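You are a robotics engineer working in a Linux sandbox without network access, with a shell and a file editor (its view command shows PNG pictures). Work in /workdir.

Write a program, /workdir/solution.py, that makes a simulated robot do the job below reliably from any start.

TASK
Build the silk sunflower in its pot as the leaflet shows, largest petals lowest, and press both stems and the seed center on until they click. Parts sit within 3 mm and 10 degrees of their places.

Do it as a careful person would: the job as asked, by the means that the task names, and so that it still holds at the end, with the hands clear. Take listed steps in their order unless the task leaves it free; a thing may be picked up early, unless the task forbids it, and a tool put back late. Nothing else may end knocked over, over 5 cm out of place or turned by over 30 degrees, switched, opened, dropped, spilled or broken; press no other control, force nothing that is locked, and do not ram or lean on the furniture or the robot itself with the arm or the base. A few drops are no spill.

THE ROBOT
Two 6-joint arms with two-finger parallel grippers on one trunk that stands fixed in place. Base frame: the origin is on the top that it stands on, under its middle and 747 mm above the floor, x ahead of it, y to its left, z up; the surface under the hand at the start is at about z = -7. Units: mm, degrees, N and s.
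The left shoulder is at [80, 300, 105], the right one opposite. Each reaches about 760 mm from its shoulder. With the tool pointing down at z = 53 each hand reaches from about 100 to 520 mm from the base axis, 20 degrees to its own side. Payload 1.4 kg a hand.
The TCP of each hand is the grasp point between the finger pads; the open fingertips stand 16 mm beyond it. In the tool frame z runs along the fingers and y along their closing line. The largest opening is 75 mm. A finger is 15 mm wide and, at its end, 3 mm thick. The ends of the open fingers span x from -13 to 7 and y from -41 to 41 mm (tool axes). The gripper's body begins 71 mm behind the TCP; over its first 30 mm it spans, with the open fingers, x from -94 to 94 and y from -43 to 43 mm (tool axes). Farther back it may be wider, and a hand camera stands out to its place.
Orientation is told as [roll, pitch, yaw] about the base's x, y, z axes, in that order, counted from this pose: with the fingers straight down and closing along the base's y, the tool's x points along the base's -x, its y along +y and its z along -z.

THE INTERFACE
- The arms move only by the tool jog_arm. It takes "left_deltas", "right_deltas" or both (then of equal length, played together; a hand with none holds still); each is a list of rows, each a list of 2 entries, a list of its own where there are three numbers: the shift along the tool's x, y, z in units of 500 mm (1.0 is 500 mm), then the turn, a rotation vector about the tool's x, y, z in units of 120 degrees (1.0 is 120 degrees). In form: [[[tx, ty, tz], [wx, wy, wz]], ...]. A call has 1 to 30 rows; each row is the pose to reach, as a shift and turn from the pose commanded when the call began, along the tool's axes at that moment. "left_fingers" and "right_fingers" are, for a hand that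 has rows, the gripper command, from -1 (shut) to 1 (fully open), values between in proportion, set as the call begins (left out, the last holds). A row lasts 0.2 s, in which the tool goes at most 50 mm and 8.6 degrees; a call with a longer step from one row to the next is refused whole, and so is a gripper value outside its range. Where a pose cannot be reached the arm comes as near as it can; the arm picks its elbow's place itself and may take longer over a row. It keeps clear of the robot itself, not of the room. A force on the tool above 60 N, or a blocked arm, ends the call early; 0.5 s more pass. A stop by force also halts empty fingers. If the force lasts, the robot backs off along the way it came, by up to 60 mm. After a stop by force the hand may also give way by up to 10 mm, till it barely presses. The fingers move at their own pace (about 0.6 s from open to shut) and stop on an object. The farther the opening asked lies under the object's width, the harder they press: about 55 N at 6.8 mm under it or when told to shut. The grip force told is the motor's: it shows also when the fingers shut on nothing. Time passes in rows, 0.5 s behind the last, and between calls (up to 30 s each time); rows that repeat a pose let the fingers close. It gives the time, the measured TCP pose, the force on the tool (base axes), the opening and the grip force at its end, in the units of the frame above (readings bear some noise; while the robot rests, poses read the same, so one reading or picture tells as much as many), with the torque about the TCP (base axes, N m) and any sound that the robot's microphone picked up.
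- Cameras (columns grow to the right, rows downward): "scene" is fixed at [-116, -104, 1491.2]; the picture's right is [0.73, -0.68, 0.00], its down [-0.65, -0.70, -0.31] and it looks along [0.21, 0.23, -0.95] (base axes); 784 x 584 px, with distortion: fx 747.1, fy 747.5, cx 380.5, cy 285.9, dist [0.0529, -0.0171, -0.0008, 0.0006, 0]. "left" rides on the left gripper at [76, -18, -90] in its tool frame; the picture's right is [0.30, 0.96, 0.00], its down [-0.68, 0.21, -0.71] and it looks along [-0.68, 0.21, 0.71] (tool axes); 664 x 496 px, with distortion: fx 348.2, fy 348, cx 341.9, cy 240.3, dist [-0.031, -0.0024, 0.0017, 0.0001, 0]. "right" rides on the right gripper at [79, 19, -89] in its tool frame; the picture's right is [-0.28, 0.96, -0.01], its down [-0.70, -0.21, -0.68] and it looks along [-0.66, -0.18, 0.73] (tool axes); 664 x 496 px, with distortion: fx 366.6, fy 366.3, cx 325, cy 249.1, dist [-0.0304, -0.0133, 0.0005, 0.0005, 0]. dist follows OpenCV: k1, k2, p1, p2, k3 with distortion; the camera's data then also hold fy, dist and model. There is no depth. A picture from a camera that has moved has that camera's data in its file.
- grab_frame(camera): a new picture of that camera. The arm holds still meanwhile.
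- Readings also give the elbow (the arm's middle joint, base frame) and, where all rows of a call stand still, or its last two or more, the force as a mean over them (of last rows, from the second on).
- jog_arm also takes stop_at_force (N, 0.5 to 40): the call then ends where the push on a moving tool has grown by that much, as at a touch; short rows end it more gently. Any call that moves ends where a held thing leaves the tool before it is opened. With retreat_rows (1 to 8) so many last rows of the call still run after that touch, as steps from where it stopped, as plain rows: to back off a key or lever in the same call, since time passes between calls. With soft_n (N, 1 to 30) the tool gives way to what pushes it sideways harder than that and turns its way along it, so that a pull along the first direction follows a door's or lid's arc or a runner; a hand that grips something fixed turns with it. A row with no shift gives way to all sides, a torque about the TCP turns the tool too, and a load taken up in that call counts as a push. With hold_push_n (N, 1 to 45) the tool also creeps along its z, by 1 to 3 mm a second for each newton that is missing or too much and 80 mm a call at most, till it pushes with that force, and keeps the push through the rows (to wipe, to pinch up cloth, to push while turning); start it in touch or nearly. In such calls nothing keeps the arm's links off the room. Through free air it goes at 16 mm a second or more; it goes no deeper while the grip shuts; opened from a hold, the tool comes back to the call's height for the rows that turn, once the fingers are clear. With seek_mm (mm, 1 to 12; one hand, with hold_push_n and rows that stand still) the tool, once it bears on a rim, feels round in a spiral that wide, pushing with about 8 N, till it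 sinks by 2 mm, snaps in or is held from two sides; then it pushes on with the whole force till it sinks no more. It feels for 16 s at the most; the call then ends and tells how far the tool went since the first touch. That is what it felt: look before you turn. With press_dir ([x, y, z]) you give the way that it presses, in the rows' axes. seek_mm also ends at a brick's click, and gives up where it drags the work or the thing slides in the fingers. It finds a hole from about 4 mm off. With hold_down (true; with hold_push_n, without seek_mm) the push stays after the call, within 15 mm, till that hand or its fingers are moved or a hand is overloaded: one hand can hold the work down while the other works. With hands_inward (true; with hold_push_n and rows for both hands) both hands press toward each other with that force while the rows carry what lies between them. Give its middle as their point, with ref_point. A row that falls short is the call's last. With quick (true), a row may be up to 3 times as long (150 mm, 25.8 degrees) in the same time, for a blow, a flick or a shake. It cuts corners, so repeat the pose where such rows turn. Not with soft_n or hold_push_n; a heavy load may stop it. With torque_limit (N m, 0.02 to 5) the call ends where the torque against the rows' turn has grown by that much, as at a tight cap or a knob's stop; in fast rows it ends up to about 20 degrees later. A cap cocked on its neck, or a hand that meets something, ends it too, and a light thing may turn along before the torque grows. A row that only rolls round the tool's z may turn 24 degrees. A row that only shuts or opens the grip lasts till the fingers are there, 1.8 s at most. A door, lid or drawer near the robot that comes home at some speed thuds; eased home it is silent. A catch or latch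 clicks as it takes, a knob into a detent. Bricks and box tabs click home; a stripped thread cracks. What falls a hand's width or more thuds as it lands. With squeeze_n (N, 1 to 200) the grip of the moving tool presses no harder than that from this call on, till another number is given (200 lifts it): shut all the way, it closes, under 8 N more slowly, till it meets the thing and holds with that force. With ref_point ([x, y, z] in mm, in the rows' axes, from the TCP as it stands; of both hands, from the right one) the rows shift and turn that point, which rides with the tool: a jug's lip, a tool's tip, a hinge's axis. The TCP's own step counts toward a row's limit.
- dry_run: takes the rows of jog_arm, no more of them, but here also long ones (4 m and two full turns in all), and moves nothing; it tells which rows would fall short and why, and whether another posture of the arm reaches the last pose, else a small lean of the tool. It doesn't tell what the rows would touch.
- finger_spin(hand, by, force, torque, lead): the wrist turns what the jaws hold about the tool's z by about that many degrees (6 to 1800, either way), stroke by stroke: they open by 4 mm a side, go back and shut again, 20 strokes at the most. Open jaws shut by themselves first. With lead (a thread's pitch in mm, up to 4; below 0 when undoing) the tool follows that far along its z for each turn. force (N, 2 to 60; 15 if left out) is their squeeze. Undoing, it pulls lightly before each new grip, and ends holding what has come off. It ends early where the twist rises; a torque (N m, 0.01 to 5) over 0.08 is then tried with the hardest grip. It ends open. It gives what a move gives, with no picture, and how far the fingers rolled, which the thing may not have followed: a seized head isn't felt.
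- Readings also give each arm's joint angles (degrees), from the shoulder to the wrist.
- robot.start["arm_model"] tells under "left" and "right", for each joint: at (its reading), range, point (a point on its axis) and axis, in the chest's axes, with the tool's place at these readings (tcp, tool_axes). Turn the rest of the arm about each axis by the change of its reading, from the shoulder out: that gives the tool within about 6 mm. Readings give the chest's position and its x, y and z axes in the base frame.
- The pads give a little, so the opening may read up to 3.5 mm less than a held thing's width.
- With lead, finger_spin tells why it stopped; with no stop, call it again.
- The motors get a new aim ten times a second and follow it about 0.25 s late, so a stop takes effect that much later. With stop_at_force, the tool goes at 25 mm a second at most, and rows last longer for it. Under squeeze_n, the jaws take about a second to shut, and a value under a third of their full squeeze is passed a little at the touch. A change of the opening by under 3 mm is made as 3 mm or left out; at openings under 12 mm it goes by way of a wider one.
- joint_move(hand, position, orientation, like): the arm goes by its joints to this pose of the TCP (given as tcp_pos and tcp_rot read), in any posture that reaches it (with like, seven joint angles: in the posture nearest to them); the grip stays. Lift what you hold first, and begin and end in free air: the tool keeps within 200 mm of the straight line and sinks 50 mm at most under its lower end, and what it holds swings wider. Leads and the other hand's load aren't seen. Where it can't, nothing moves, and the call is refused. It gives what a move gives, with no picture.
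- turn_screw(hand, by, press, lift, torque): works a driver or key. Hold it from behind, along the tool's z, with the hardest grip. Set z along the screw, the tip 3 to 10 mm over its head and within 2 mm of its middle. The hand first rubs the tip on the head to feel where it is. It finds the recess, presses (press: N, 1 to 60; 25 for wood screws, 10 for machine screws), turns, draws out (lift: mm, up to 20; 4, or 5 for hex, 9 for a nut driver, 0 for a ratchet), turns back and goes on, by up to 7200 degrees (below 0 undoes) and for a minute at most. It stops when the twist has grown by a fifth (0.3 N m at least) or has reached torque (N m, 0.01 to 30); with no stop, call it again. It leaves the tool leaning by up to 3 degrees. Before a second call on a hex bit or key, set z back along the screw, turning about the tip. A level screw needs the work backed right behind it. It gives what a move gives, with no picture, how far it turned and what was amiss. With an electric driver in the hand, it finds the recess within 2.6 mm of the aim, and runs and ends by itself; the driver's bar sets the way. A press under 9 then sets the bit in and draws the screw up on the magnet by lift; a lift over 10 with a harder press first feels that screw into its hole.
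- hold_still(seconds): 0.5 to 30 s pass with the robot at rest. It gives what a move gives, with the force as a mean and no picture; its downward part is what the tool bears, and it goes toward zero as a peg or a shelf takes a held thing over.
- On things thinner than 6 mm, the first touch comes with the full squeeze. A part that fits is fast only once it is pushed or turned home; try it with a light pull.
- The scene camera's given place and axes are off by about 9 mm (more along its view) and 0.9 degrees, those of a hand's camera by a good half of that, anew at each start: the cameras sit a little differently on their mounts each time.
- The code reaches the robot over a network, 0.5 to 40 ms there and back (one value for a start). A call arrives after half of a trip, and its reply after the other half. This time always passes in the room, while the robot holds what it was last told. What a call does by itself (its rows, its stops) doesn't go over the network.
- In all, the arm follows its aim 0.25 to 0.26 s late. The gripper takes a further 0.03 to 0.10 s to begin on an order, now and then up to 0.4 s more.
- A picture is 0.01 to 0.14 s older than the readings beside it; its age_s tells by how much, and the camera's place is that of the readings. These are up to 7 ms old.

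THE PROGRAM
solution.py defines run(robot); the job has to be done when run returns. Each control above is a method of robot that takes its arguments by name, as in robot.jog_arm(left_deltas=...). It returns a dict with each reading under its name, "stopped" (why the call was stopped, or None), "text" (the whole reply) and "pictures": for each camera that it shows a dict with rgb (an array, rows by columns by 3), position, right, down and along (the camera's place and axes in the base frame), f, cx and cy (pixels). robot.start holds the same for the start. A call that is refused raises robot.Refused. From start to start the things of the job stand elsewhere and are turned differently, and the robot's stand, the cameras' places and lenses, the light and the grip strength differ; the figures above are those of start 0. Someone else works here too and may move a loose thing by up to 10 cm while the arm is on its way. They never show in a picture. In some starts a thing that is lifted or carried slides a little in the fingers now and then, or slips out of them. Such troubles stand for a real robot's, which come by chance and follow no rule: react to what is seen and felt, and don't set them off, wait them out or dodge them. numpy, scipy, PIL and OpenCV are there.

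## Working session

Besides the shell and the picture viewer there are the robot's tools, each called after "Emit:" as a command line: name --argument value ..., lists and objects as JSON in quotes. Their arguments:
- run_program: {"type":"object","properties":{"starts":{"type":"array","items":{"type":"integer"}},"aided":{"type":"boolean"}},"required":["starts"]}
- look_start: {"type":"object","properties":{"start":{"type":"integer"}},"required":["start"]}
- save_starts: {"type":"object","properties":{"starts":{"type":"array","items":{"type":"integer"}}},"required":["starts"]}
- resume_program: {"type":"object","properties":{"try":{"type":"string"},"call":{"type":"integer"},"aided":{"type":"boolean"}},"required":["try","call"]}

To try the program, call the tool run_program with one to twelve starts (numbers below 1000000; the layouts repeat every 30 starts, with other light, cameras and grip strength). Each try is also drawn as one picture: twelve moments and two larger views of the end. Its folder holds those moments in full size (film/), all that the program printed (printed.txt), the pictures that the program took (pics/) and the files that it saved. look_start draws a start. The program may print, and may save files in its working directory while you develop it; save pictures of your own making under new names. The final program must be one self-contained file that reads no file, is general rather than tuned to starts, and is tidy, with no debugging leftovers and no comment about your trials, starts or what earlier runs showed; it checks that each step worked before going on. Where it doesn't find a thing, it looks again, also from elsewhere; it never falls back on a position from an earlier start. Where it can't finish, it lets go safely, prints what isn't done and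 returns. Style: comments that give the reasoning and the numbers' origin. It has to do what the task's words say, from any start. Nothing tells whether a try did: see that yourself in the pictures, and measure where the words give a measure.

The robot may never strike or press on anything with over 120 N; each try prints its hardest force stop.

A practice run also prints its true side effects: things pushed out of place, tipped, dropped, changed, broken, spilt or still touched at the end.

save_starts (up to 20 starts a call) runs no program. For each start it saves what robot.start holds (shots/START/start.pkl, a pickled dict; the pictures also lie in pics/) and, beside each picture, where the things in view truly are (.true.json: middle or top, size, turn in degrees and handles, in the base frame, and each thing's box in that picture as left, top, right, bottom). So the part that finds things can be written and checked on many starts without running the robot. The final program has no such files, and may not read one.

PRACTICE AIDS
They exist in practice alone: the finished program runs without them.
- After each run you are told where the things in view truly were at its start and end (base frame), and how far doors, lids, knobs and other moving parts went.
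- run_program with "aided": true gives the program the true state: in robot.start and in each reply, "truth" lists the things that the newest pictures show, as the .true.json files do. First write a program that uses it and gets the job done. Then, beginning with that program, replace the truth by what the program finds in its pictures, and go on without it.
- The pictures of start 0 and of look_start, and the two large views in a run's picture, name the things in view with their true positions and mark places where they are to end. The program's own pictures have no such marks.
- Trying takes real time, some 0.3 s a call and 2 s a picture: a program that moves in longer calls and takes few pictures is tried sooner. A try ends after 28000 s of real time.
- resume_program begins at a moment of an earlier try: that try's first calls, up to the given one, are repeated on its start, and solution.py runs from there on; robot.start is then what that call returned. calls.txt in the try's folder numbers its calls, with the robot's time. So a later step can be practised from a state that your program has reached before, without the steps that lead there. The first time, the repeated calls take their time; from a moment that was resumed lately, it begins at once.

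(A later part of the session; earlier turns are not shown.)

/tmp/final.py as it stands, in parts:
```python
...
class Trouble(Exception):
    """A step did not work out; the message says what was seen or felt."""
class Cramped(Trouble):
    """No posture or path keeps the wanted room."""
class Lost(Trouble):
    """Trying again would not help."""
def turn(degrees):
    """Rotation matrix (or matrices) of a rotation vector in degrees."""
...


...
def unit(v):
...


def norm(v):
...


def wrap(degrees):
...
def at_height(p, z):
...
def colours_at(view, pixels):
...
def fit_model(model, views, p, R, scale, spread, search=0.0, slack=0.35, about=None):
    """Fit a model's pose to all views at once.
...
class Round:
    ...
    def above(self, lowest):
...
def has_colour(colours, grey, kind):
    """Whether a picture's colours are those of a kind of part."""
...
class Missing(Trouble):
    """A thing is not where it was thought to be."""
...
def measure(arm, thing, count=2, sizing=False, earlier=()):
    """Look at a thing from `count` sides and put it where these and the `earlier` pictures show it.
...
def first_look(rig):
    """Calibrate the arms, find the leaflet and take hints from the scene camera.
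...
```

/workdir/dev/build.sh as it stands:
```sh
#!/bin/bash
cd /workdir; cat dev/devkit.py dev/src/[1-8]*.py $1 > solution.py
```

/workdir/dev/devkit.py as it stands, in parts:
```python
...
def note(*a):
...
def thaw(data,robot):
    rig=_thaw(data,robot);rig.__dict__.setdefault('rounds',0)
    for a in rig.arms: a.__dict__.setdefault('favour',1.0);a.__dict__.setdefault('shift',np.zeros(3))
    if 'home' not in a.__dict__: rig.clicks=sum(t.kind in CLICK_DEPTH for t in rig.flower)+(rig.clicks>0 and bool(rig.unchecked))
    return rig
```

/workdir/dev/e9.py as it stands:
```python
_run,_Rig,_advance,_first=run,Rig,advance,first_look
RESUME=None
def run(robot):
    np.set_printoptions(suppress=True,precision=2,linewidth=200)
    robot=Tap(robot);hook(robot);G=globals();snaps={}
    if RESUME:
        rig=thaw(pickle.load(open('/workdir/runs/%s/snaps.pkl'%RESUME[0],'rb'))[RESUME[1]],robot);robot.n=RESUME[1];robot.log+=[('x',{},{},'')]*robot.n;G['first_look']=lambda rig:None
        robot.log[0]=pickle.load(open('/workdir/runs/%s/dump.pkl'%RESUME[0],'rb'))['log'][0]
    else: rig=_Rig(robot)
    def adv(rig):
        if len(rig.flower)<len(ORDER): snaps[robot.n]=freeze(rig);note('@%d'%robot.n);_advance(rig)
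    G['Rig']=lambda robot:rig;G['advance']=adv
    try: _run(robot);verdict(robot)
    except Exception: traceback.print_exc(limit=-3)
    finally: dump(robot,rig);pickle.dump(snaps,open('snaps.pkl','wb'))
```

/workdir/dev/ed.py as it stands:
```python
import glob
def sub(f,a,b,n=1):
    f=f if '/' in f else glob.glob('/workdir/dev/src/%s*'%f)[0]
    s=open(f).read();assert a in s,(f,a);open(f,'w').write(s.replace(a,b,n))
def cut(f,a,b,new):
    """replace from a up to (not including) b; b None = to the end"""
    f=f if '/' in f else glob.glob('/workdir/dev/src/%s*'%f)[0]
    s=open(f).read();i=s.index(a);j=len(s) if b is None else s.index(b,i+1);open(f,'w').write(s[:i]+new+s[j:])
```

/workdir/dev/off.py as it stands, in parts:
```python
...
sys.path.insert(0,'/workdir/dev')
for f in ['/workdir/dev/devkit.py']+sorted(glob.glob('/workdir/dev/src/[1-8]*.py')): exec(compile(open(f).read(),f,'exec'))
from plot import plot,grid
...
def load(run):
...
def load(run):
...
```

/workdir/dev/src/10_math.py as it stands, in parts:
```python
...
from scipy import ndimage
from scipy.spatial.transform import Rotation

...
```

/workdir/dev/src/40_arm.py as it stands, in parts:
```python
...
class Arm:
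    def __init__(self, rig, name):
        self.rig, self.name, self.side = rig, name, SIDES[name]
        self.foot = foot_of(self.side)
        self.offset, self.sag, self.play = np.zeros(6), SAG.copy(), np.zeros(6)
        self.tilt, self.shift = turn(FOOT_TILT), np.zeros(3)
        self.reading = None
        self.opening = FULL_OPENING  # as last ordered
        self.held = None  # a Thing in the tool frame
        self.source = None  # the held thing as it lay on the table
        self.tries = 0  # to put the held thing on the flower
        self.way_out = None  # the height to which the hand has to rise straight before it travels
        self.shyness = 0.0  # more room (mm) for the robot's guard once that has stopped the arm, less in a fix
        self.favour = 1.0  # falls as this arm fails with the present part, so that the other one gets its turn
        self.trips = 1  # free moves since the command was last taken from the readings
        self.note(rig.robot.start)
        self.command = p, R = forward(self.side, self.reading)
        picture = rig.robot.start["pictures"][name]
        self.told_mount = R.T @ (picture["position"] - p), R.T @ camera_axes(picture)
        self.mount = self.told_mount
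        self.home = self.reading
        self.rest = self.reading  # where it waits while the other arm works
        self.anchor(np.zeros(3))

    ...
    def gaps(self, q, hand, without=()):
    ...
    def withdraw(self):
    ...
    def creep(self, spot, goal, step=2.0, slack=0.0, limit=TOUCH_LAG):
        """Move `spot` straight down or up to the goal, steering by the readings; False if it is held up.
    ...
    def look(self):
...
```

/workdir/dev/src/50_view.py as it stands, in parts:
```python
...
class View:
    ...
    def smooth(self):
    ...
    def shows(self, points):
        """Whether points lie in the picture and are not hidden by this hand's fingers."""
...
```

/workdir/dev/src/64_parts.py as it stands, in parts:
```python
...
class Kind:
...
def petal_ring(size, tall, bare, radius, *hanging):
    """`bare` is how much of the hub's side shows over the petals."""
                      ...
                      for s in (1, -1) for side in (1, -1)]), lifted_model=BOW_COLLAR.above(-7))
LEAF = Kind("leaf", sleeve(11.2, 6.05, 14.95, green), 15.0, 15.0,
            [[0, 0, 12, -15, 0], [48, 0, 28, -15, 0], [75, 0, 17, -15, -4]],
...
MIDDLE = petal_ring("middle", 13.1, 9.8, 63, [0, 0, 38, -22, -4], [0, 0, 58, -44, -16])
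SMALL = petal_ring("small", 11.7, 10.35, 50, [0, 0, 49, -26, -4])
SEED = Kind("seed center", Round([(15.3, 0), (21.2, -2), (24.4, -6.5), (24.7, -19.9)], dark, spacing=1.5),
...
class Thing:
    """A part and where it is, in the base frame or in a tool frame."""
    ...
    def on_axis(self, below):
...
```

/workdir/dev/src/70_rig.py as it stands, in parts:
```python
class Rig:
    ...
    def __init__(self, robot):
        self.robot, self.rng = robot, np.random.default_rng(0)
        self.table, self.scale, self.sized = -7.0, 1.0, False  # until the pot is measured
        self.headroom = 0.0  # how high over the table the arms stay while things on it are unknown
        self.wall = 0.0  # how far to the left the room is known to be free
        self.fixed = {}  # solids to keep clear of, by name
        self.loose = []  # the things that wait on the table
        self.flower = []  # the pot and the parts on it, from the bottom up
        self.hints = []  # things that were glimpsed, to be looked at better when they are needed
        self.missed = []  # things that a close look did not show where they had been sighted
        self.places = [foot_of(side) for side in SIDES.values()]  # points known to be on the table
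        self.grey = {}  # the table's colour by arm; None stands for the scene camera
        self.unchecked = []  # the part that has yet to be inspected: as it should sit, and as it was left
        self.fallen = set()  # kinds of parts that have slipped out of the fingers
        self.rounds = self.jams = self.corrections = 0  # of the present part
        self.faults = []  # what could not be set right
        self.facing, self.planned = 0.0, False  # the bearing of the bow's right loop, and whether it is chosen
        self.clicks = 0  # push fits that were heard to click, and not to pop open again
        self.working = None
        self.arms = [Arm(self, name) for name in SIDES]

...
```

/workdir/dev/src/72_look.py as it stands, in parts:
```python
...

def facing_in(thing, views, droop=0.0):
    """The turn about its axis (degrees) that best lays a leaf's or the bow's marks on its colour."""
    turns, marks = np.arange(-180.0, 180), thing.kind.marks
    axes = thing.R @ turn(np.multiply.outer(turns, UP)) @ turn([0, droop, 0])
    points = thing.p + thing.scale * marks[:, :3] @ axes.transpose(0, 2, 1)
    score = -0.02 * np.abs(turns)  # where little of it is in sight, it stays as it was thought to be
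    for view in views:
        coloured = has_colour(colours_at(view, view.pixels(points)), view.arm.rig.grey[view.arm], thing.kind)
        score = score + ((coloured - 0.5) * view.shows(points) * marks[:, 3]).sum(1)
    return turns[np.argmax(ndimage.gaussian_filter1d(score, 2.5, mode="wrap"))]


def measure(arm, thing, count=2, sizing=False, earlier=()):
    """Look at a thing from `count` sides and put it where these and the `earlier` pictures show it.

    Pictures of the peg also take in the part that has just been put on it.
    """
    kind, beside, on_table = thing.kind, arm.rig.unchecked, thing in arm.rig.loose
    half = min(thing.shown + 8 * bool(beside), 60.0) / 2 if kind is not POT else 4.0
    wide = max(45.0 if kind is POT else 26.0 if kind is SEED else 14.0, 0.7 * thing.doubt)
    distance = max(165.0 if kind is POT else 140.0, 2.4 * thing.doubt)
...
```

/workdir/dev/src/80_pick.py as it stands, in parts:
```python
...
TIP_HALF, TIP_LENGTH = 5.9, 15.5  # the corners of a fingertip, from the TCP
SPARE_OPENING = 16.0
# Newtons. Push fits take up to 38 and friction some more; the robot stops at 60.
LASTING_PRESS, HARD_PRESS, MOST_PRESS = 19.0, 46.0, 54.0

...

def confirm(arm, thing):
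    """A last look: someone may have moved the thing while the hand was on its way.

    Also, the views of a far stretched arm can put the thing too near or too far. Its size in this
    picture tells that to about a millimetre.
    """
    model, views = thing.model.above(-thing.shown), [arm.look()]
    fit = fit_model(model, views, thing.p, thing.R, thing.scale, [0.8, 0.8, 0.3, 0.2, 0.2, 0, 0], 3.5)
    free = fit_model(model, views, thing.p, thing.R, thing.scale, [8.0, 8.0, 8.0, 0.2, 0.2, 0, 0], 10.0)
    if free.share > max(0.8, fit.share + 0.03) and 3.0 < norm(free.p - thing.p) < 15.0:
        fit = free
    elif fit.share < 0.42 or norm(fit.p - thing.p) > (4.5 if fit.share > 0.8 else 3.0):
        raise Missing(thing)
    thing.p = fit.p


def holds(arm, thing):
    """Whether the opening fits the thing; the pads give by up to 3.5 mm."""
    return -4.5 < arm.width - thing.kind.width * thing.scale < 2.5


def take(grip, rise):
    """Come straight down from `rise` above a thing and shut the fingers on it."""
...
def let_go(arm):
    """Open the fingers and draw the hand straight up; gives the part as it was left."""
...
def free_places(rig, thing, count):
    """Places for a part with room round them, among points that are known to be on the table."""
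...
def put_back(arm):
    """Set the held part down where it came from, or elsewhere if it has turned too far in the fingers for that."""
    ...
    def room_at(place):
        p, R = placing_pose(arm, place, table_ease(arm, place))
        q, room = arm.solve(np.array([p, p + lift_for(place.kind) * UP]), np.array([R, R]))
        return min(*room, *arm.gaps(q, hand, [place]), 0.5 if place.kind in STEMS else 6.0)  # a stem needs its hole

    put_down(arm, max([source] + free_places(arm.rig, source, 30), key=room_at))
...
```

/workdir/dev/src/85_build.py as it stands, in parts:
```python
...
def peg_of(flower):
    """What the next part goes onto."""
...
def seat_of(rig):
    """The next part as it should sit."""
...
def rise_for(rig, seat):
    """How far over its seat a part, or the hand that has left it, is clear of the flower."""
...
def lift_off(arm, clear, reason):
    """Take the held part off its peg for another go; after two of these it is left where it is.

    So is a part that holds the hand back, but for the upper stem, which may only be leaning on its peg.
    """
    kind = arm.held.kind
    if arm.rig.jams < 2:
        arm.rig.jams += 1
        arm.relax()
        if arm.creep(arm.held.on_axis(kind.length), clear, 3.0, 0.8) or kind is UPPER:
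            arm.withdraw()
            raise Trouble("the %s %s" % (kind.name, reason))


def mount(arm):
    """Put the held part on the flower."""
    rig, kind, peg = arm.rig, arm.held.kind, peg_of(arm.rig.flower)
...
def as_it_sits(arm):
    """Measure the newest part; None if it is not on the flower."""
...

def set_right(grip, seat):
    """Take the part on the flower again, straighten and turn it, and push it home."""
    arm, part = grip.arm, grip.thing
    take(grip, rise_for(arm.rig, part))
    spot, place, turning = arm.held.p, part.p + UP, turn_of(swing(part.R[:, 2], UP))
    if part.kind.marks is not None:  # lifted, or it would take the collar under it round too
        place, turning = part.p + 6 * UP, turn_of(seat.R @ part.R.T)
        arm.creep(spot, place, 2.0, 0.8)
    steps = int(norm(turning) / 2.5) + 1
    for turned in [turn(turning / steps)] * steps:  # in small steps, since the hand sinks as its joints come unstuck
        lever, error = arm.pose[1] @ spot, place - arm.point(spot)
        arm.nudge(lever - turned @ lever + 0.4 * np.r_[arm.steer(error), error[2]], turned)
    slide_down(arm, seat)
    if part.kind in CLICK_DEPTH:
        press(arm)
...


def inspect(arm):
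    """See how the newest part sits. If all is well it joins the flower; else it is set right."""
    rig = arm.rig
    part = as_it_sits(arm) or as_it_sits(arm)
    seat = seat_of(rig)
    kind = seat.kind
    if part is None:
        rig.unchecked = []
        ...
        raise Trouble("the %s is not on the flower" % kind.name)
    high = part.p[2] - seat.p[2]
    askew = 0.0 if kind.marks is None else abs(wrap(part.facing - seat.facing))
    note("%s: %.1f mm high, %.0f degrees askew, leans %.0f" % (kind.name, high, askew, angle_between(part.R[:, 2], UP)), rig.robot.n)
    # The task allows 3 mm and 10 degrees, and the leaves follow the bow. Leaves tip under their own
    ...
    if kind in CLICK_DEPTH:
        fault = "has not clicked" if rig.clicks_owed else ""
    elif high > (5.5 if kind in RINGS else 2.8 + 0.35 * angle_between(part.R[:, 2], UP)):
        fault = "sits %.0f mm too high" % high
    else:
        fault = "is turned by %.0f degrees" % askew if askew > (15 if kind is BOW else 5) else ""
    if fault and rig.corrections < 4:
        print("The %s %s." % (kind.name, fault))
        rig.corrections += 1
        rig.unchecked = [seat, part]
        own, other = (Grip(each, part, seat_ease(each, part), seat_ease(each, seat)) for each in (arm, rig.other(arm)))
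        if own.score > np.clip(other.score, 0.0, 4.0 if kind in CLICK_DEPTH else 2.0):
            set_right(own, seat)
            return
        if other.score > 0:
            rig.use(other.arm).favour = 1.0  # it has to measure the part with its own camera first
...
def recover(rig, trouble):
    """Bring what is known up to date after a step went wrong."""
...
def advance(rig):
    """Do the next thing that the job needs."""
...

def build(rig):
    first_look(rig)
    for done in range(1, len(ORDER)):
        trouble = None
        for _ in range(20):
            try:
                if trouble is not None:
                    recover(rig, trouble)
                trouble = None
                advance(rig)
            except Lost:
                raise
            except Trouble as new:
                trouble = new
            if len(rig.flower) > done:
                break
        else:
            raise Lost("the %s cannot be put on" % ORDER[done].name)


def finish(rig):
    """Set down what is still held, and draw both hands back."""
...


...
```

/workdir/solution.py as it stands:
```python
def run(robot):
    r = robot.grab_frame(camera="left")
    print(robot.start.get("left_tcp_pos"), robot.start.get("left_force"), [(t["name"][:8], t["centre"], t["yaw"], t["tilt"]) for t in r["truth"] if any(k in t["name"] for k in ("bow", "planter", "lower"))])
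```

```bash
cd /workdir; cat > /tmp/edit.py <<'EOF'
from ed import *
sub('64','petal_ring("small", 11.7, 10.35,','petal_ring("small", 11.7, 10.5,')
# far grips
sub('80','SPARE_OPENING = 16.0\n','SPARE_OPENING = 16.0\nFAR_REACH = 520.0  # from its foot; beyond it an arm can look at a thing from one side only\n')
cut('80','def confirm(arm, thing):','def holds(','''def confirm(arm, thing):
    """A last look: someone may have moved the thing while the hand was on its way.

    Also, the views of a far stretched arm can put the thing some millimetres too near. Its size in
    this picture tells most of that; if a grip fails all the same, the next ones reach farther.
    """
    model, view, far = thing.model.above(-thing.shown), arm.look(), norm(thing.middle - arm.foot) > FAR_REACH
    spread = [1.5, 1.5, 1.5] if far else [0.8, 0.8, 0.3]
    fit = fit_model(model, [view], thing.p, thing.R, thing.scale, [*spread, 0.2, 0.2, 0, 0], 3.5)
    free = fit_model(model, [view], thing.p, thing.R, thing.scale, [8.0, 8.0, 8.0, 0.2, 0.2, 0, 0], 10.0)
    if free.share > max(0.8, fit.share + 0.03) and 3.0 < norm(free.p - thing.p) < 15.0:
        fit = free
    elif fit.share < 0.42 or norm(fit.p - thing.p) > spread[0] * (5.6 if fit.share > 0.8 else 3.75):
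        raise Missing(thing)
    thing.p = fit.p + far * (0.0, 3.0, 5.5)[arm.grabs % 3] * unit(fit.p - view.place)
    arm.grabs += 1


''')
sub('80','''    arm.withdraw()
    check_hold(arm)


def check_hold''','''    arm.withdraw()
    check_hold(arm)
    arm.grabs = 0


def check_hold''')
sub('40','''        self.tries = 0  # to put the held thing on the flower
''','''        self.grabs = 0  # since a grip last held
        self.tries = 0  # to put the held thing on the flower
''')
sub('80','''        return min(*room, *arm.gaps(q, hand, [place]), 0.5 if place.kind in STEMS else 6.0)  # a stem needs its hole
''','''        enough = 6.0 if norm(place.middle - arm.foot) < FAR_REACH else 5.0
        return min(*room, *arm.gaps(q, hand, [place]), 0.5 if place.kind in STEMS else enough)  # a stem needs its hole
''')
# the bow
sub('10','from scipy.spatial.transform import Rotation','from scipy.spatial import KDTree\nfrom scipy.spatial.transform import Rotation')
sub('64','''LEAF = Kind("leaf",''','''# Points all over its tails, collar and loops.
RIBBON = np.array([[s * (3 + 19 * u), -11 - 30 * u, -10 - 4.5 * u] for s in (1, -1) for u in np.linspace(0, 1, 9)]
                  + [[s * x, t * y, z] for s in (1, -1) for t in (1, -1) for z in (-3, -8, -13)
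                     for x, y in zip((0, 6, 12, 17, 22, 27, 32, 37, 41, 42), (9, 7, 0, 1, 3, 6, 9, 9, 6, 2))])
LEAF = Kind("leaf",''')
cut('72','def facing_in(thing','def measure(','''def stray_red(bow, views, turns):
    """For each turn of the bow about its axis, how much of its red (mm²) would lie well off its ribbon."""
    ribbons = bow.p + bow.scale * RIBBON @ (bow.R @ turn(np.multiply.outer(turns, UP))).transpose(0, 2, 1)
    stray = np.zeros(len(turns))
    for view in views:
        zoom, red = view.zoom(bow.p), has_colour(view.smooth[::3, ::3], view.arm.rig.grey[view.arm], BOW)
        pixels = 3.0 * np.argwhere(red)[:, ::-1]
        pixels = pixels[norm(pixels - view.pixels(bow.p)) < 90 * zoom]
        off = np.array([KDTree(view.pixels(ribbon)).query(pixels)[0] for ribbon in ribbons]) / zoom
        stray += (np.clip(off[:, off.min(0) < 4] - 3, 0, 4) / 4).sum(1) * (3 / zoom) ** 2
    return stray


def facing_in(thing, views, droop=0.0):
    """The turn about its axis (degrees) that best lays a leaf's or the bow's marks on its colour."""
    turns, marks = np.arange(-180.0, 180), thing.kind.marks
    axes = thing.R @ turn(np.multiply.outer(turns, UP)) @ turn([0, droop, 0])
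    points = thing.p + thing.scale * marks[:, :3] @ axes.transpose(0, 2, 1)
    score = -0.02 * np.abs(turns)  # where little of it is in sight, it stays as it was thought to be
    for view in views:
        coloured = has_colour(colours_at(view, view.pixels(points)), view.arm.rig.grey[view.arm], thing.kind)
        score = score + ((coloured - 0.5) * view.shows(points) * marks[:, 3]).sum(1)
    if thing.kind is BOW:  # stem and leaves hide marks, but the red that does show has to lie on the ribbon
        score = score - stray_red(thing, views, turns) / 6
    return turns[np.argmax(ndimage.gaussian_filter1d(score, 2.5, mode="wrap"))]


''')
EOF
PYTHONPATH=$PYTHONPATH:dev python3 /tmp/edit.py; python3 -c "import scipy;print(scipy.__version__)"
cat > /tmp/v.py <<'EOF'
from off import *
import off
C=pickle.load(open('/tmp/bows.pkl','rb'))
rows=[]
class M:
    def __init__(s,r): s.r=r
    def __getitem__(s,k): return s.r[k]
off.has_colour=lambda c,g,k:c
def ca(v,px):
    px=np.clip(px.round().astype(int),0,[663,495]);return v.red[px[...,1],px[...,0]]
off.colours_at=ca
t0=time.process_time()
for run,tag,(p,R,s),vs,true in C:
    if tag[0]!='i': continue
    for v in vs: v.smooth=v.red
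    b=Thing(BOW,p,R,s);f=facing_in(b,vs);st=stray_red(b,vs,np.array([-9,-6,-3,0,3,6,9,f],float))
    rows.append((run,tag,true,f,st[:-1].min()-st[-1],st[3]-st[-1]))
print(len(rows),(time.process_time()-t0)/len(rows))
E=np.array([wrap(r[3]-r[2]) for r in rows]);ok=np.abs(E)<12;print(E[ok].mean(),E[ok].std(),np.abs(E[ok]).max())
T=np.array([r[2] for r in rows]);print('true',np.sort(np.abs(T)).round()[-20:])
for r in rows:
    if abs(r[3])>5 or abs(r[2])>5: print(r[:2],np.round(r[2:]))
EOF
PYTHONPATH=$PYTHONPATH:dev python3 /tmp/v.py
```

```text
1.16.1
107 0.1657639161588785
-0.1866638607215936 2.1928893815822526 6.01232732686276
true [  2.   2.   2.   2.   2.   2.   3.   3.   3.   3.   3.   3.   4.   4.   4.   5.   8.   8. 143. 143.]
('037_start63', 'insp1') [ -5.  -6.   0. 119.]
('037_start64', 'insp2') [ 2.  6.  0. 89.]
('037_start67', 'insp2') [ -1. 173.   6.   7.]
('037_start79', 'insp1') [ 1.  7.  3. 65.]
('039_start67', 'insp2') [ 2.  6. -0. -0.]
('046_start111', 'insp1') [ 1.  7. -2. 40.]
('047_start119', 'insp1') [ 8.  6.  0. 33.]
('047_start119', 'insp2') [  8.   6.   0. 144.]
('055_start124', 'insp1') [-143. -147.  514.  571.]
('055_start124', 'insp2') [-143. -146.  633.  728.]
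```

```bash
cd /workdir; cat > /tmp/edit.py <<'EOF'
from ed import *
sub('70','''        self.faults = []''','''        self.restarts = 0  # how often a part was taken off again
        self.faults = []''')
sub('85','''def set_right(grip, seat):''','''def bow_has_spun(rig):
    """Whether the bow has turned far under the leaves. The lower leaf just follows a small turn."""
    bow, views = rig.flower[ORDER.index(BOW)], peg_of(rig.flower).views
    turned = facing_in(bow, views)
    note("   bow turned", turned)
    if bow is rig.flower[-1] and abs(turned) < 20:
        rig.facing += turned - np.clip(turned, -3, 3)  # the pictures tell it to about 3 degrees
        bow.R = turn([0, 0, rig.facing])
        return False
    stray = stray_red(bow, views, np.r_[turned, -9:10:3])
    return stray[0] < stray[1:].min() - 50  # a tail has 300 mm²; with both hidden, a half turn fits as well


def set_right(grip, seat):''')
sub('85','''def inspect(arm):''','''def take_off(grip):
    """Put the newest part back on the table, so that the one under it is inspected anew."""
    arm, rig, part = grip.arm, grip.arm.rig, grip.thing
    places = free_places(rig, part, 1)
    if not places:
        raise Cramped("no room on the table for the %s" % part.kind.name)
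    take(grip, rise_for(rig, part))
    arm.source, arm.tries = places[0], 0
    if not arm.creep(arm.held.on_axis(part.kind.length), at_height(part.p, peg_of(rig.flower).p[2] + 4), 3.0, 0.8):
        rig.unchecked[-1] = let_go(arm)
        raise Trouble("the %s does not come off" % part.kind.name)
    arm.withdraw()
    rig.unchecked = []
    check_hold(arm)
    put_back(arm)
    rig.unchecked, rig.corrections, rig.restarts = [rig.flower.pop()], 0, rig.restarts + 1


def inspect(arm):''')
sub('85','''    rig = arm.rig
    part = as_it_sits(arm) or as_it_sits(arm)
    seat = seat_of(rig)
    kind = seat.kind
    if part is None:''','''    rig, kind = arm.rig, ORDER[len(arm.rig.flower)]
    part = as_it_sits(arm) or as_it_sits(arm)
    if part is None:''')
sub('85','''    high = part.p[2] - seat.p[2]
    askew = 0.0 if kind.marks is None else abs(wrap(part.facing - seat.facing))
''','''    spun = kind is LEAF and bow_has_spun(rig)
    seat = seat_of(rig)
    high = part.p[2] - seat.p[2]
    askew = 0.0 if kind.marks is None else wrap(part.facing - seat.facing)
''')
sub('85','''        fault = "has not clicked" if rig.clicks_owed else ""
''','''        fault = "has not clicked" if rig.clicks_owed else ""
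    elif spun:
        fault = "lies on a bow that has turned"
''')
sub('85','''        fault = "is turned by %.0f degrees" % askew if askew > (15 if kind is BOW else 5) else ""
    if fault and rig.corrections < 4:
        print("The %s %s." % (kind.name, fault))
        rig.corrections += 1
''','''        fault = "is turned by %.0f degrees" % abs(askew) if abs(askew) > (15 if kind is BOW else 5) else ""
    if fault and rig.corrections < 4 and not (spun and rig.restarts == 4):
        print("The %s %s." % (kind.name, fault))
        rig.corrections += 1
        seat.R = seat.R @ turn([0, 0, askew - np.clip(askew, -70, 70)])  # what the wrist manages in one go
''')
sub('85','''            set_right(own, seat)
            return
''','''            return take_off(own) if spun else set_right(own, seat)
''')
cut('85','def build(rig):','def finish(rig):','''def build(rig):
    first_look(rig)
    trouble, stages = None, []
    while len(rig.flower) < len(ORDER):
        stages.append((len(rig.flower), rig.restarts))
        if stages.count(stages[-1]) > 20:
            raise Lost("the %s cannot be put on" % ORDER[len(rig.flower)].name)
        try:
            if trouble is not None:
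                recover(rig, trouble)
            trouble = None
            advance(rig)
        except Lost:
            raise
        except Trouble as new:
            trouble = new


''')
sub('85','''            return take_off(own) if spun else set_right(own, seat)
''','''            if spun:
                take_off(own)
            else:
                set_right(own, seat)
            return
''')
sub('/workdir/dev/devkit.py',"rig.__dict__.setdefault('rounds',0)","rig.__dict__.setdefault('rounds',0);rig.__dict__.setdefault('restarts',0)")
sub('/workdir/dev/devkit.py',"a.__dict__.setdefault('favour',1.0);","a.__dict__.setdefault('favour',1.0);a.__dict__.setdefault('grabs',0);")
EOF
PYTHONPATH=$PYTHONPATH:dev python3 /tmp/edit.py
grep -n "^@\| is on\|askew" runs/055_start124/notes.txt | head -24; grep -n grab_frame runs/054_start124/calls.txt | awk -F: '$1>270 && $1<500' | cut -c1-80 | tr '\n' ';'; echo;  grep -n grab_frame runs/055_start124/calls.txt | awk -F: '$1>270 && $1<500' | cut -c1-30 | tr '\n' ';'
```

```text
5:@72
70:@159
86:@225
89:lower stem: 0.0 mm high, 0 degrees askew, leans 0 229
90:The lower stem is on.
91:@229
99:@246
107:@297
113:bow: 1.2 mm high, 2 degrees askew, leans 3 301
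114:The bow is on.
115:@301
123:@320
131:@365
137:leaf: 1.8 mm high, 2 degrees askew, leans 4 369
138:The leaf is on.
139:@369
149:@395
157:@442
165:leaf: 2.1 mm high, 0 degrees askew, leans 6 446
166:The leaf is on.
167:@446
179:@488
195:@535
198:upper stem: 0.0 mm high, 0 degrees askew, leans 0 539
279:279 487.6 s grab_frame;284:284 497.9 s grab_frame;286:286 501.4 s grab_frame;290:290 516.0 s grab_frame;292:292 519.5 s grab_frame;294:294 522.3 s grab_frame;296:296 524.1 s grab_frame;298:298 527.1 s grab_frame;300:300 529.6 s grab_frame;313:313 542.2 s grab_frame;315:315 548.0 s grab_frame;317:317 552.2 s grab_frame;375:375 593.9 s grab_frame;380:380 601.5 s grab_frame;382:382 605.7 s grab_frame;384:384 611.8 s grab_frame;386:386 618.3 s grab_frame;388:388 621.4 s grab_frame;401:401 634.5 s grab_frame;403:403 640.9 s grab_frame;405:405 645.7 s grab_frame;440:440 670.5 s grab_frame;445:445 680.3 s grab_frame;447:447 684.8 s grab_frame;452:452 700.4 s grab_frame;454:454 703.6 s grab_frame;456:456 707.3 s grab_frame;458:458 713.0 s grab_frame;460:460 716.2 s grab_frame;487:487 738.9 s grab_frame;489:489 743.1 s grab_frame;491:491 749.2 s grab_frame;
294:294 497.7 s grab_frame;299:299 509.2 s grab_frame;301:301 513.4 s grab_frame;303:303 518.9 s grab_frame;305:305 522.5 s grab_frame;307:307 528.7 s grab_frame;320:320 541.2 s grab_frame;322:322 547.7 s grab_frame;324:324 554.0 s grab_frame;362:362 581.3 s grab_frame;367:367 591.4 s grab_frame;369:369 596.7 s grab_frame;373:373 610.9 s grab_frame;375:375 615.9 s grab_frame;377:377 621.0 s grab_frame;379:379 626.2 s grab_frame;381:381 628.0 s grab_frame;395:395 641.7 s grab_frame;398:398 649.6 s grab_frame;401:401 657.9 s grab_frame;439:439 684.8 s grab_frame;444:444 693.9 s grab_frame;446:446 697.6 s grab_frame;451:451 712.6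 s grab_frame;453:453 716.1 s grab_frame;455:455 719.5 s grab_frame;457:457 725.4 s grab_frame;459:459 728.5 s grab_frame;488:488 752.3 s grab_frame;490:490 756.9 s grab_frame;493:493 764.4 s grab_frame;
```

```bash
cd /workdir; sed -e "s/^RESUME=None/RESUME=('055_start124',365)/" -e "s/^        robot.log\[0\]=/        rig.note(robot.start)\n        for a in rig.arms: a.command=forward(a.side,a.reading);a.trips=1\n        robot.log[0]=/" dev/e9.py > /tmp/e9s.py; dev/build.sh /tmp/e9s.py; python3 -c "import ast;ast.parse(open('solution.py').read())"; sed -n 374,380p runs/054_start124/calls.txt | cut -c1-150
```

```text
374 593.9 s jog_arm
375 593.9 s grab_frame
376 595.4 s jog_arm
377 597.6 s jog_arm
378 599.9 s jog_arm
379 601.5 s jog_arm
380 601.5 s grab_frame
```

Emit:
resume_program --try "054_start124" --call 378 --aided true

```text
start 124: the program ran to its end; ended at 1604 s after 866 calls; force stops 0; side effects: none; picture: runs/060_start124/film.png
truly, at the start (base frame, mm): weighted cream planter middle [179.0, -5.0, 33.0], turned 67.0 degrees; red bow collar middle [306.0, -353.0, 7.0], turned -126.0 degrees; silk leaf middle [154.0, -192.0, 7.0], turned 83.0 degrees; silk leaf middle [426.0, -231.0, 7.0], turned -51.0 degrees; green calyx middle [571.0, 232.0, 3.0], turned 56.0 degrees; large petal ring middle [249.0, 163.0, 4.0], turned -58.0 degrees; middle petal ring middle [452.0, 570.0, 5.0], turned -114.0 degrees; small petal ring middle [514.0, 353.0, 4.0], turned -95.0 degrees; long lower stem middle [388.0, -105.0, 54.0], turned -93.0 degrees; thick upper stem middle [440.0, -61.0, 51.0], turned -24.0 degrees; brown seed center middle [471.0, -322.0, 9.0], turned 29.0 degrees; stem block middle [414.0, -83.0, 17.0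], turned -49.0 degrees; leaflet middle [630.0, -145.0, 133.0], turned -82.0 degrees
truly, at the end (base frame, mm): weighted cream planter middle [186.0, -23.0, 33.0], turned 67.0 degrees; red bow collar middle [174.0, -35.0, 82.0], turned -44.0 degrees; silk leaf middle [158.0, 7.0, 111.0], turned 133.0 degrees; silk leaf middle [220.0, -46.0, 97.0], turned -35.0 degrees; large petal ring middle [186.0, -24.0, 158.0], turned -64.0 degrees; middle petal ring middle [185.0, -23.0, 173.0], turned 157.0 degrees; small petal ring middle [185.0, -23.0, 193.0], turned -168.0 degrees; thick upper stem middle [186.0, -23.0, 168.0], turned 12.0 degrees; brown seed center middle [186.0, -23.0, 211.0], turned 96.0 degrees
The leaf lies on a bow that has turned.
The bow is turned by 145 degrees.
The bow is turned by 75 degrees.
Trouble: the upper stem is not where it was.
The calyx has slid in the fingers.
The sunflower is built; all three clicks were heard.
TRUE BOW 48/17/0 LEA 76/41/4/177 LEA 62/41/0/9 LAR 121/1/0 MID 136/1/1 SMA 155/1/0 UPP 131/0/0 SEE 173/0/0 cpu 25 mem 203
```

```bash
cd /workdir; grep -v "fit#\|spot v" runs/060_start124/notes.txt | cut -c1-110 | head -70; tar czf bak/src_$(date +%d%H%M).tgz dev; dev/build.sh dev/e9.py
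```

```text
@365
   bow turned -144.0
leaf: 1.8 mm high, -1 degrees askew, leans 7 370
The leaf lies on a bow that has turned.
@437
bow: 0.6 mm high, -145 degrees askew, leans 1 441
The bow is turned by 145 degrees.
   down [-0.2 -0.4  0.2] [2.  3.6 8.2] clicks 1 510
@513
bow: 1.0 mm high, -75 degrees askew, leans 2 517
The bow is turned by 75 degrees.
   down [-0.1 -0.5  0.6] [1.9 1.5 7.9] clicks 1 592
@595
bow: 0.3 mm high, -6 degrees askew, leans 1 599
The bow is on.
@599
leaf right score 2.3 lean 30 yaw 64
@629
   entered (0, 0) [-0.5 -0.6 -5. ] 649
   entered (0, 0) [-0.4 -1.6 -8. ] 664
   down [-0.5 -1.   0.2] [ 0.3 -1.8  2.7] clicks 1 678
@682
   bow turned 0.0
leaf: 1.8 mm high, -0 degrees askew, leans 7 686
The leaf is on.
@686
leaf left score 4.1 lean 45 yaw 232
@712
   entered (0, 0) [-0.3  0.2 -5.7] 730
   entered (0, 0) [-0.5  0.5 -7.3] 748
   down [ 0.3 -1.2  0.2] [-0.5 -1.9  5.1] clicks 1 759
@763
   bow turned 5.0
leaf: 2.0 mm high, 1 degrees askew, leans 5 767
The leaf is on.
@767
Trouble: the upper stem is not where it was.
   at 775
@775
upper stem right score 7.3 lean 25 yaw 40
@809
   entered (0, 0) [-0.3 -0.4 -5.3] 832
   down [-0.1  0.3  0.3] [0.7 0.6 8.2] clicks 1 853
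   press 4.0 [1.2 0.3 5.1]
   press 7.0 [0.6 1.  8.5]
   press 10.0 [ 0.   1.4 11.6]
   press 13.0 [-0.2  0.1 12.4]
   press 16.0 [ 0.3 -1.4 15.3]
   press 19.0 [ 1.1 -0.1 19.5]
   press 24.0 [ 0.  -0.8 19. ]
   press 29.0 [-0.6 -0.6 19. ]
   press 34.0 [ 0.3 -2.2 17.9]
   [867] ['heard: snap']
@870
upper stem: 0.0 mm high, 0 degrees askew, leans 0 874
The upper stem is on.
@874
calyx left score 6.9 lean 30 yaw 350
@902
The calyx has slid in the fingers.
   entered (0, 0) [-0.3  0.4 -5. ] 921
   down [ 0.3  0.4 -0.3] [ 1.2 -2.1  2.1] clicks 2 937
@941
calyx: -1.2 mm high, 0 degrees askew, leans 1 945
The calyx is on.
@945
large petal ring left score 6.3 lean 35 yaw 300
@963
   entered (0, 0) [-0.2  0.3 -4.5] 985
   down [ 0.6 -2.6  2.5] [-0.7  1.4  8.8] clicks 2 1008
```

Emit:
run_program --starts '[129,127,39,69]' --aided true

```text
start 129: the program ran to its end; ended at 1153 s after 950 calls; force stops 0; side effects: none; picture: runs/061_start129/film.png
truly, at the start (base frame, mm): weighted cream planter middle [299.0, 207.0, 32.0], turned -121.0 degrees; red bow collar middle [395.0, -63.0, 6.0], turned -160.0 degrees; silk leaf middle [125.0, -22.0, 6.0], turned -169.0 degrees; silk leaf middle [308.0, -298.0, 6.0], turned 163.0 degrees; green calyx middle [528.0, 368.0, 2.0], turned -80.0 degrees; large petal ring middle [318.0, 416.0, 4.0], turned -106.0 degrees; middle petal ring middle [134.0, 502.0, 5.0], turned 49.0 degrees; small petal ring middle [608.0, 485.0, 3.0], turned -107.0 degrees; long lower stem middle [350.0, 47.0, 51.0], turned 179.0 degrees; thick upper stem middle [416.0, 41.0, 49.0], turned 95.0 degrees; brown seed center middle [155.0, 122.0, 8.0], turned 137.0 degrees; stem block middle [383.0, 44.0, 15.0], turned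 -94.0 degrees; leaflet middle [589.0, -70.0, 125.0], turned -107.0 degrees
truly, at the end (base frame, mm): weighted cream planter middle [306.0, 206.0, 32.0], turned -121.0 degrees; silk leaf middle [344.0, 221.0, 106.0], turned 20.0 degrees; silk leaf middle [273.0, 186.0, 93.0], turned -149.0 degrees; large petal ring middle [306.0, 206.0, 153.0], turned -147.0 degrees; middle petal ring middle [307.0, 206.0, 168.0], turned -60.0 degrees; small petal ring middle [307.0, 207.0, 186.0], turned 168.0 degrees; brown seed center middle [306.0, 206.0, 203.0], turned 149.0 degrees; stem block middle [384.0, 44.0, 15.0], turned -95.0 degrees
   [779] ['stopped in row 6 (left hand): the held thing left the tool; the commanded pose is now the measured one']
Trouble: the left arm fell short (stopped in row 6 (left hand): the held thing left the tool; the commanded pose is now the measured one).
The small petal ring has slipped out of the fingers.
The sunflower is built; all three clicks were heard.
TRUE BOW 46/16/0 LEA 74/41/4/179 LEA 61/39/0/10 CAL 123/0/0 LAR 121/0/0 MID 136/1/1 SMA 154/1/0 LOW 52/0/0 SEE 171/0/0 cpu 77 mem 336

start 127: the program ran to its end; ended at 1114 s after 888 calls; force stops 0; side effects: none; picture: runs/061_start127/film.png
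truly, at the start (base frame, mm): weighted cream planter middle [295.0, 157.0, 25.0], turned 7.0 degrees; red bow collar middle [311.0, -42.0, 0.0], turned -26.0 degrees; silk leaf middle [387.0, -287.0, 0.0], turned -113.0 degrees; silk leaf middle [206.0, -142.0, 0.0], turned 119.0 degrees; green calyx middle [525.0, 299.0, -3.0], turned -134.0 degrees; large petal ring middle [352.0, 378.0, -2.0], turned -104.0 degrees; middle petal ring middle [98.0, 501.0, -1.0], turned -117.0 degrees; small petal ring middle [656.0, 259.0, -2.0], turned 141.0 degrees; long lower stem middle [290.0, 45.0, 45.0], turned -19.0 degrees; thick upper stem middle [349.0, 72.0, 42.0], turned 158.0 degrees; brown seed center middle [124.0, 113.0, 3.0], turned -154.0 degrees; stem block middle [320.0, 59.0, 10.0], turned -66.0 degrees; leaflet middle [619.0, -39.0, 119.0], turned -99.0 degrees
truly, at the end (base frame, mm): weighted cream planter middle [338.0, 186.0, 25.0], turned 7.0 degrees; red bow collar middle [324.0, 178.0, 71.0], turned -60.0 degrees; silk leaf middle [362.0, 156.0, 85.0], turned -50.0 degrees; silk leaf middle [317.0, 219.0, 99.0], turned 122.0 degrees; large petal ring middle [338.0, 186.0, 143.0], turned -144.0 degrees; middle petal ring middle [338.0, 185.0, 158.0], turned 114.0 degrees; small petal ring middle [338.0, 187.0, 176.0], turned 125.0 degrees; brown seed center middle [338.0, 186.0, 192.0], turned -133.0 degrees; stem block middle [320.0, 61.0, 10.0], turned -65.0 degrees
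Trouble: the pot is not where it was.
The bow has slid in the fingers.
The sunflower is built; all three clicks were heard.
TRUE BOW 47/16/0 LEA 62/38/0/10 LEA 76/39/4/-178 CAL 125/0/0 LAR 122/0/0 MID 137/1/1 SMA 156/1/0 LOW 54/0/0 SEE 172/0/0 cpu 81 mem 315

start 39: the program ran to its end; ended at 1467 s after 1216 calls; force stops 0; side effects: none; picture: runs/061_start39/film.png
truly, at the start (base frame, mm): weighted cream planter middle [299.0, 207.0, 32.0], turned -121.0 degrees; red bow collar middle [395.0, -63.0, 6.0], turned -160.0 degrees; silk leaf middle [125.0, -22.0, 6.0], turned -169.0 degrees; silk leaf middle [308.0, -298.0, 6.0], turned 163.0 degrees; green calyx middle [528.0, 368.0, 2.0], turned -80.0 degrees; large petal ring middle [318.0, 416.0, 4.0], turned -106.0 degrees; middle petal ring middle [134.0, 502.0, 5.0], turned 49.0 degrees; small petal ring middle [608.0, 485.0, 3.0], turned -107.0 degrees; long lower stem middle [350.0, 47.0, 51.0], turned 179.0 degrees; thick upper stem middle [416.0, 41.0, 49.0], turned 95.0 degrees; brown seed center middle [155.0, 122.0, 8.0], turned 137.0 degrees; stem block middle [383.0, 44.0, 15.0], turned -94.0 degrees; leaflet middle [589.0, -70.0, 125.0], turned -107.0 degrees
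truly, at the end (base frame, mm): weighted cream planter middle [299.0, 207.0, 32.0], turned -121.0 degrees; silk leaf middle [338.0, 217.0, 106.0], turned 14.0 degrees; silk leaf middle [266.0, 186.0, 93.0], turned -149.0 degrees; large petal ring middle [299.0, 207.0, 152.0], turned -149.0 degrees; middle petal ring middle [299.0, 208.0, 166.0], turned -74.0 degrees; small petal ring middle [299.0, 207.0, 186.0], turned -174.0 degrees; brown seed center middle [299.0, 207.0, 203.0], turned -133.0 degrees; stem block middle [384.0, 45.0, 15.0], turned -95.0 degrees
Trouble: the bow is not where it was.
Trouble: the calyx is not where it was.
The small petal ring has slid in the fingers.
Trouble: the small petal ring does not go on.
The small petal ring has slid in the fingers.
Trouble: the small petal ring does not go on.
The sunflower is built; all three clicks were heard.
TRUE LEA 74/40/4/174 LEA 61/39/0/11 LAR 120/0/0 MID 134/1/1 SMA 154/0/0 UPP 130/0/0 SEE 171/0/0 cpu 86 mem 316

start 69: the program ran to its end; ended at 1392 s after 1098 calls; force stops 0; side effects: none; picture: runs/061_start69/film.png
truly, at the start (base frame, mm): weighted cream planter middle [299.0, 207.0, 32.0], turned -121.0 degrees; red bow collar middle [395.0, -63.0, 6.0], turned -160.0 degrees; silk leaf middle [125.0, -22.0, 6.0], turned -169.0 degrees; silk leaf middle [308.0, -298.0, 6.0], turned 163.0 degrees; green calyx middle [528.0, 368.0, 2.0], turned -80.0 degrees; large petal ring middle [318.0, 416.0, 4.0], turned -106.0 degrees; middle petal ring middle [134.0, 502.0, 5.0], turned 49.0 degrees; small petal ring middle [608.0, 485.0, 3.0], turned -107.0 degrees; long lower stem middle [350.0, 47.0, 51.0], turned 179.0 degrees; thick upper stem middle [416.0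, 41.0, 49.0], turned 95.0 degrees; brown seed center middle [155.0, 122.0, 8.0], turned 137.0 degrees; stem block middle [383.0, 44.0, 15.0], turned -94.0 degrees; leaflet middle [589.0, -70.0, 125.0], turned -107.0 degrees
truly, at the end (base frame, mm): weighted cream planter middle [314.0, 204.0, 32.0], turned -121.0 degrees; red bow collar middle [309.0, 219.0, 78.0], turned -159.0 degrees; silk leaf middle [280.0, 184.0, 93.0], turned -149.0 degrees; silk leaf middle [351.0, 219.0, 106.0], turned 22.0 degrees; large petal ring middle [315.0, 204.0, 153.0], turned -146.0 degrees; middle petal ring middle [315.0, 205.0, 168.0], turned -62.0 degrees; small petal ring middle [315.0, 205.0, 186.0], turned -147.0 degrees; brown seed center middle [314.0, 204.0, 203.0], turned 149.0 degrees; stem block middle [383.0, 44.0, 15.0], turned -95.0 degrees
The bow is turned by 41 degrees.
Trouble: the leaf is not where it was.
The leaf has slid in the fingers.
Trouble: the leaf is not where it was.
Setting the leaf down elsewhere, for a better grip.
The leaf is turned by 6 degrees.
The sunflower is built; all three clicks were heard.
TRUE BOW 46/16/0 LEA 61/39/0/10 LEA 74/40/4/-179 LAR 121/1/1 MID 136/1/3 SMA 154/1/3 SEE 171/0/3 cpu 87 mem 339
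```

```bash
cd /workdir; for r in 129 127 39 69; do echo == $r; grep -A4 "^small petal ring left" runs/061_start$r/notes.txt | cut -c1-130; done; cat /tmp/c39.py | head -30
```

```text
== 129
small petal ring left score 6.3 lean 40 yaw 20
      fit#173 [766] shares [0.97] moved [ 1.53 -0.39 -3.02] turn [-0.  0.  0.] scale 0.990
      fit#174 [766] shares [0.97] moved [ 3.    0.3  -3.99] turn [0.  0.1 0. ] scale 0.990
   [779] ['stopped in row 6 (left hand): the held thing left the tool; the commanded pose is now the measured one']
Trouble: the left arm fell short (stopped in row 6 (left hand): the held thing left the tool; the commanded pose is now the measur
--
small petal ring left score 5.9 lean 45 yaw 20
      fit#199 [795] shares [0.95] moved [ 1.67 -0.28 -1.52] turn [0. 0. 0.] scale 0.990
      fit#200 [795] shares [0.95] moved [ 2.88  0.19 -2.14] turn [ 0.  0. -0.] scale 0.990
      fit#201 [811] shares [0.48] moved [-0.08 -0.02 -0.39] turn [-0.  -0.1  0. ] scale 0.991
      fit#202 [811] shares [0.61] moved [ 0.06  0.17 -0.25] turn [-2.2  1.8 -0. ] scale 0.991
== 127
small petal ring left score 6.2 lean 40 yaw -0
      fit#251 [757] shares [0.96] moved [-1.21  1.91 -0.77] turn [-0. -0.  0.] scale 0.968
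      fit#252 [757] shares [0.96] moved [-1.57  1.98 -0.67] turn [-0. -0. -0.] scale 0.968
      fit#253 [780] shares [0.78] moved [-0.25  0.78 -0.45] turn [ 0.1 -0.2 -0. ] scale 0.970
      fit#254 [780] shares [0.85] moved [-0.29  0.95 -0.47] turn [ 1.6 -0.2 -0. ] scale 0.968
== 39
small petal ring left score 6.3 lean 40 yaw 20
      fit#175 [853] shares [0.98] moved [ 3.33 -0.92 -4.35] turn [0. 0. 0.] scale 0.992
      fit#176 [853] shares [0.99] moved [ 6.05  0.05 -6.04] turn [0. 0. 0.] scale 0.992
      fit#177 [868] shares [0.76] moved [-0.16 -0.39 -1.08] turn [-0.   0.1 -0. ] scale 0.991
      fit#178 [868] shares [0.84] moved [ 0.14 -0.85 -1.22] turn [-3.4  0.9 -0. ] scale 0.991
--
small petal ring left score 6.6 lean 35 yaw 360
      fit#226 [1067] shares [0.8] moved [-1.07 -0.24 -0.57] turn [ 0. -0.  0.] scale 0.992
      fit#227 [1067] shares [0.97] moved [ 5.51  0.13 -5.45] turn [0. 0. 0.] scale 0.992
      fit#228 [1080] shares [0.63] moved [ 0.08 -0.17  0.21] turn [-0.1  0.1 -0. ] scale 0.994
      fit#229 [1080] shares [0.78] moved [ 0.12 -0.12  0.08] turn [ 2.1  3.3 -0. ] scale 0.991
== 69
small petal ring left score 6.3 lean 40 yaw 20
      fit#216 [966] shares [0.92] moved [ 2.55 -1.29 -4.06] turn [ 0. -0.  0.] scale 0.996
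      fit#217 [966] shares [0.95] moved [ 5.88  0.27 -5.79] turn [ 0.1  0.  -0. ] scale 0.996
      fit#218 [981] shares [0.72] moved [-0.09 -0.   -0.39] turn [ 0.  0. -0.] scale 0.996
      fit#219 [981] shares [0.72] moved [ 0.03  0.13 -0.31] turn [-3.   0.9  0. ] scale 0.996
import resource
exec(open('/workdir/dev/off.py').read())
mem=lambda s:print(s,resource.getrusage(resource.RUSAGE_SELF).ru_maxrss//1024,'MB peak','%.1f s'%time.process_time())
mem('import')
start=pickle.load(open('shots/39/start.pkl','rb'))
rig=Rig(types.SimpleNamespace(start=start));V=[]
for f in sorted(glob.glob('runs/036_start39/pics/*.json')):
    cam=f[:-5].split('_')[-1]
    if cam=='scene' or '000_' in f: continue
    p=json.load(open(f));p['rgb']=cv2.imread(f[:-4]+'png')[...,::-1];V.append(View(p,rig.arms[list(SIDES).index(cam)]))
mem('views %d'%len(V))
t=speck_tracks(V);mem('tracks %d'%len(t[0]))
speck_tracks=lambda v:t
s=calibrate(rig.arms,V);mem('calibrated');print(len(s),DEBUG['x'][:,:6],np.median(DEBUG['err']))
leaflet_box(s,rig.rng);mem('box')
print(grey_of([v for v in V if v.arm is rig.arms[0]]));mem('grey')
```

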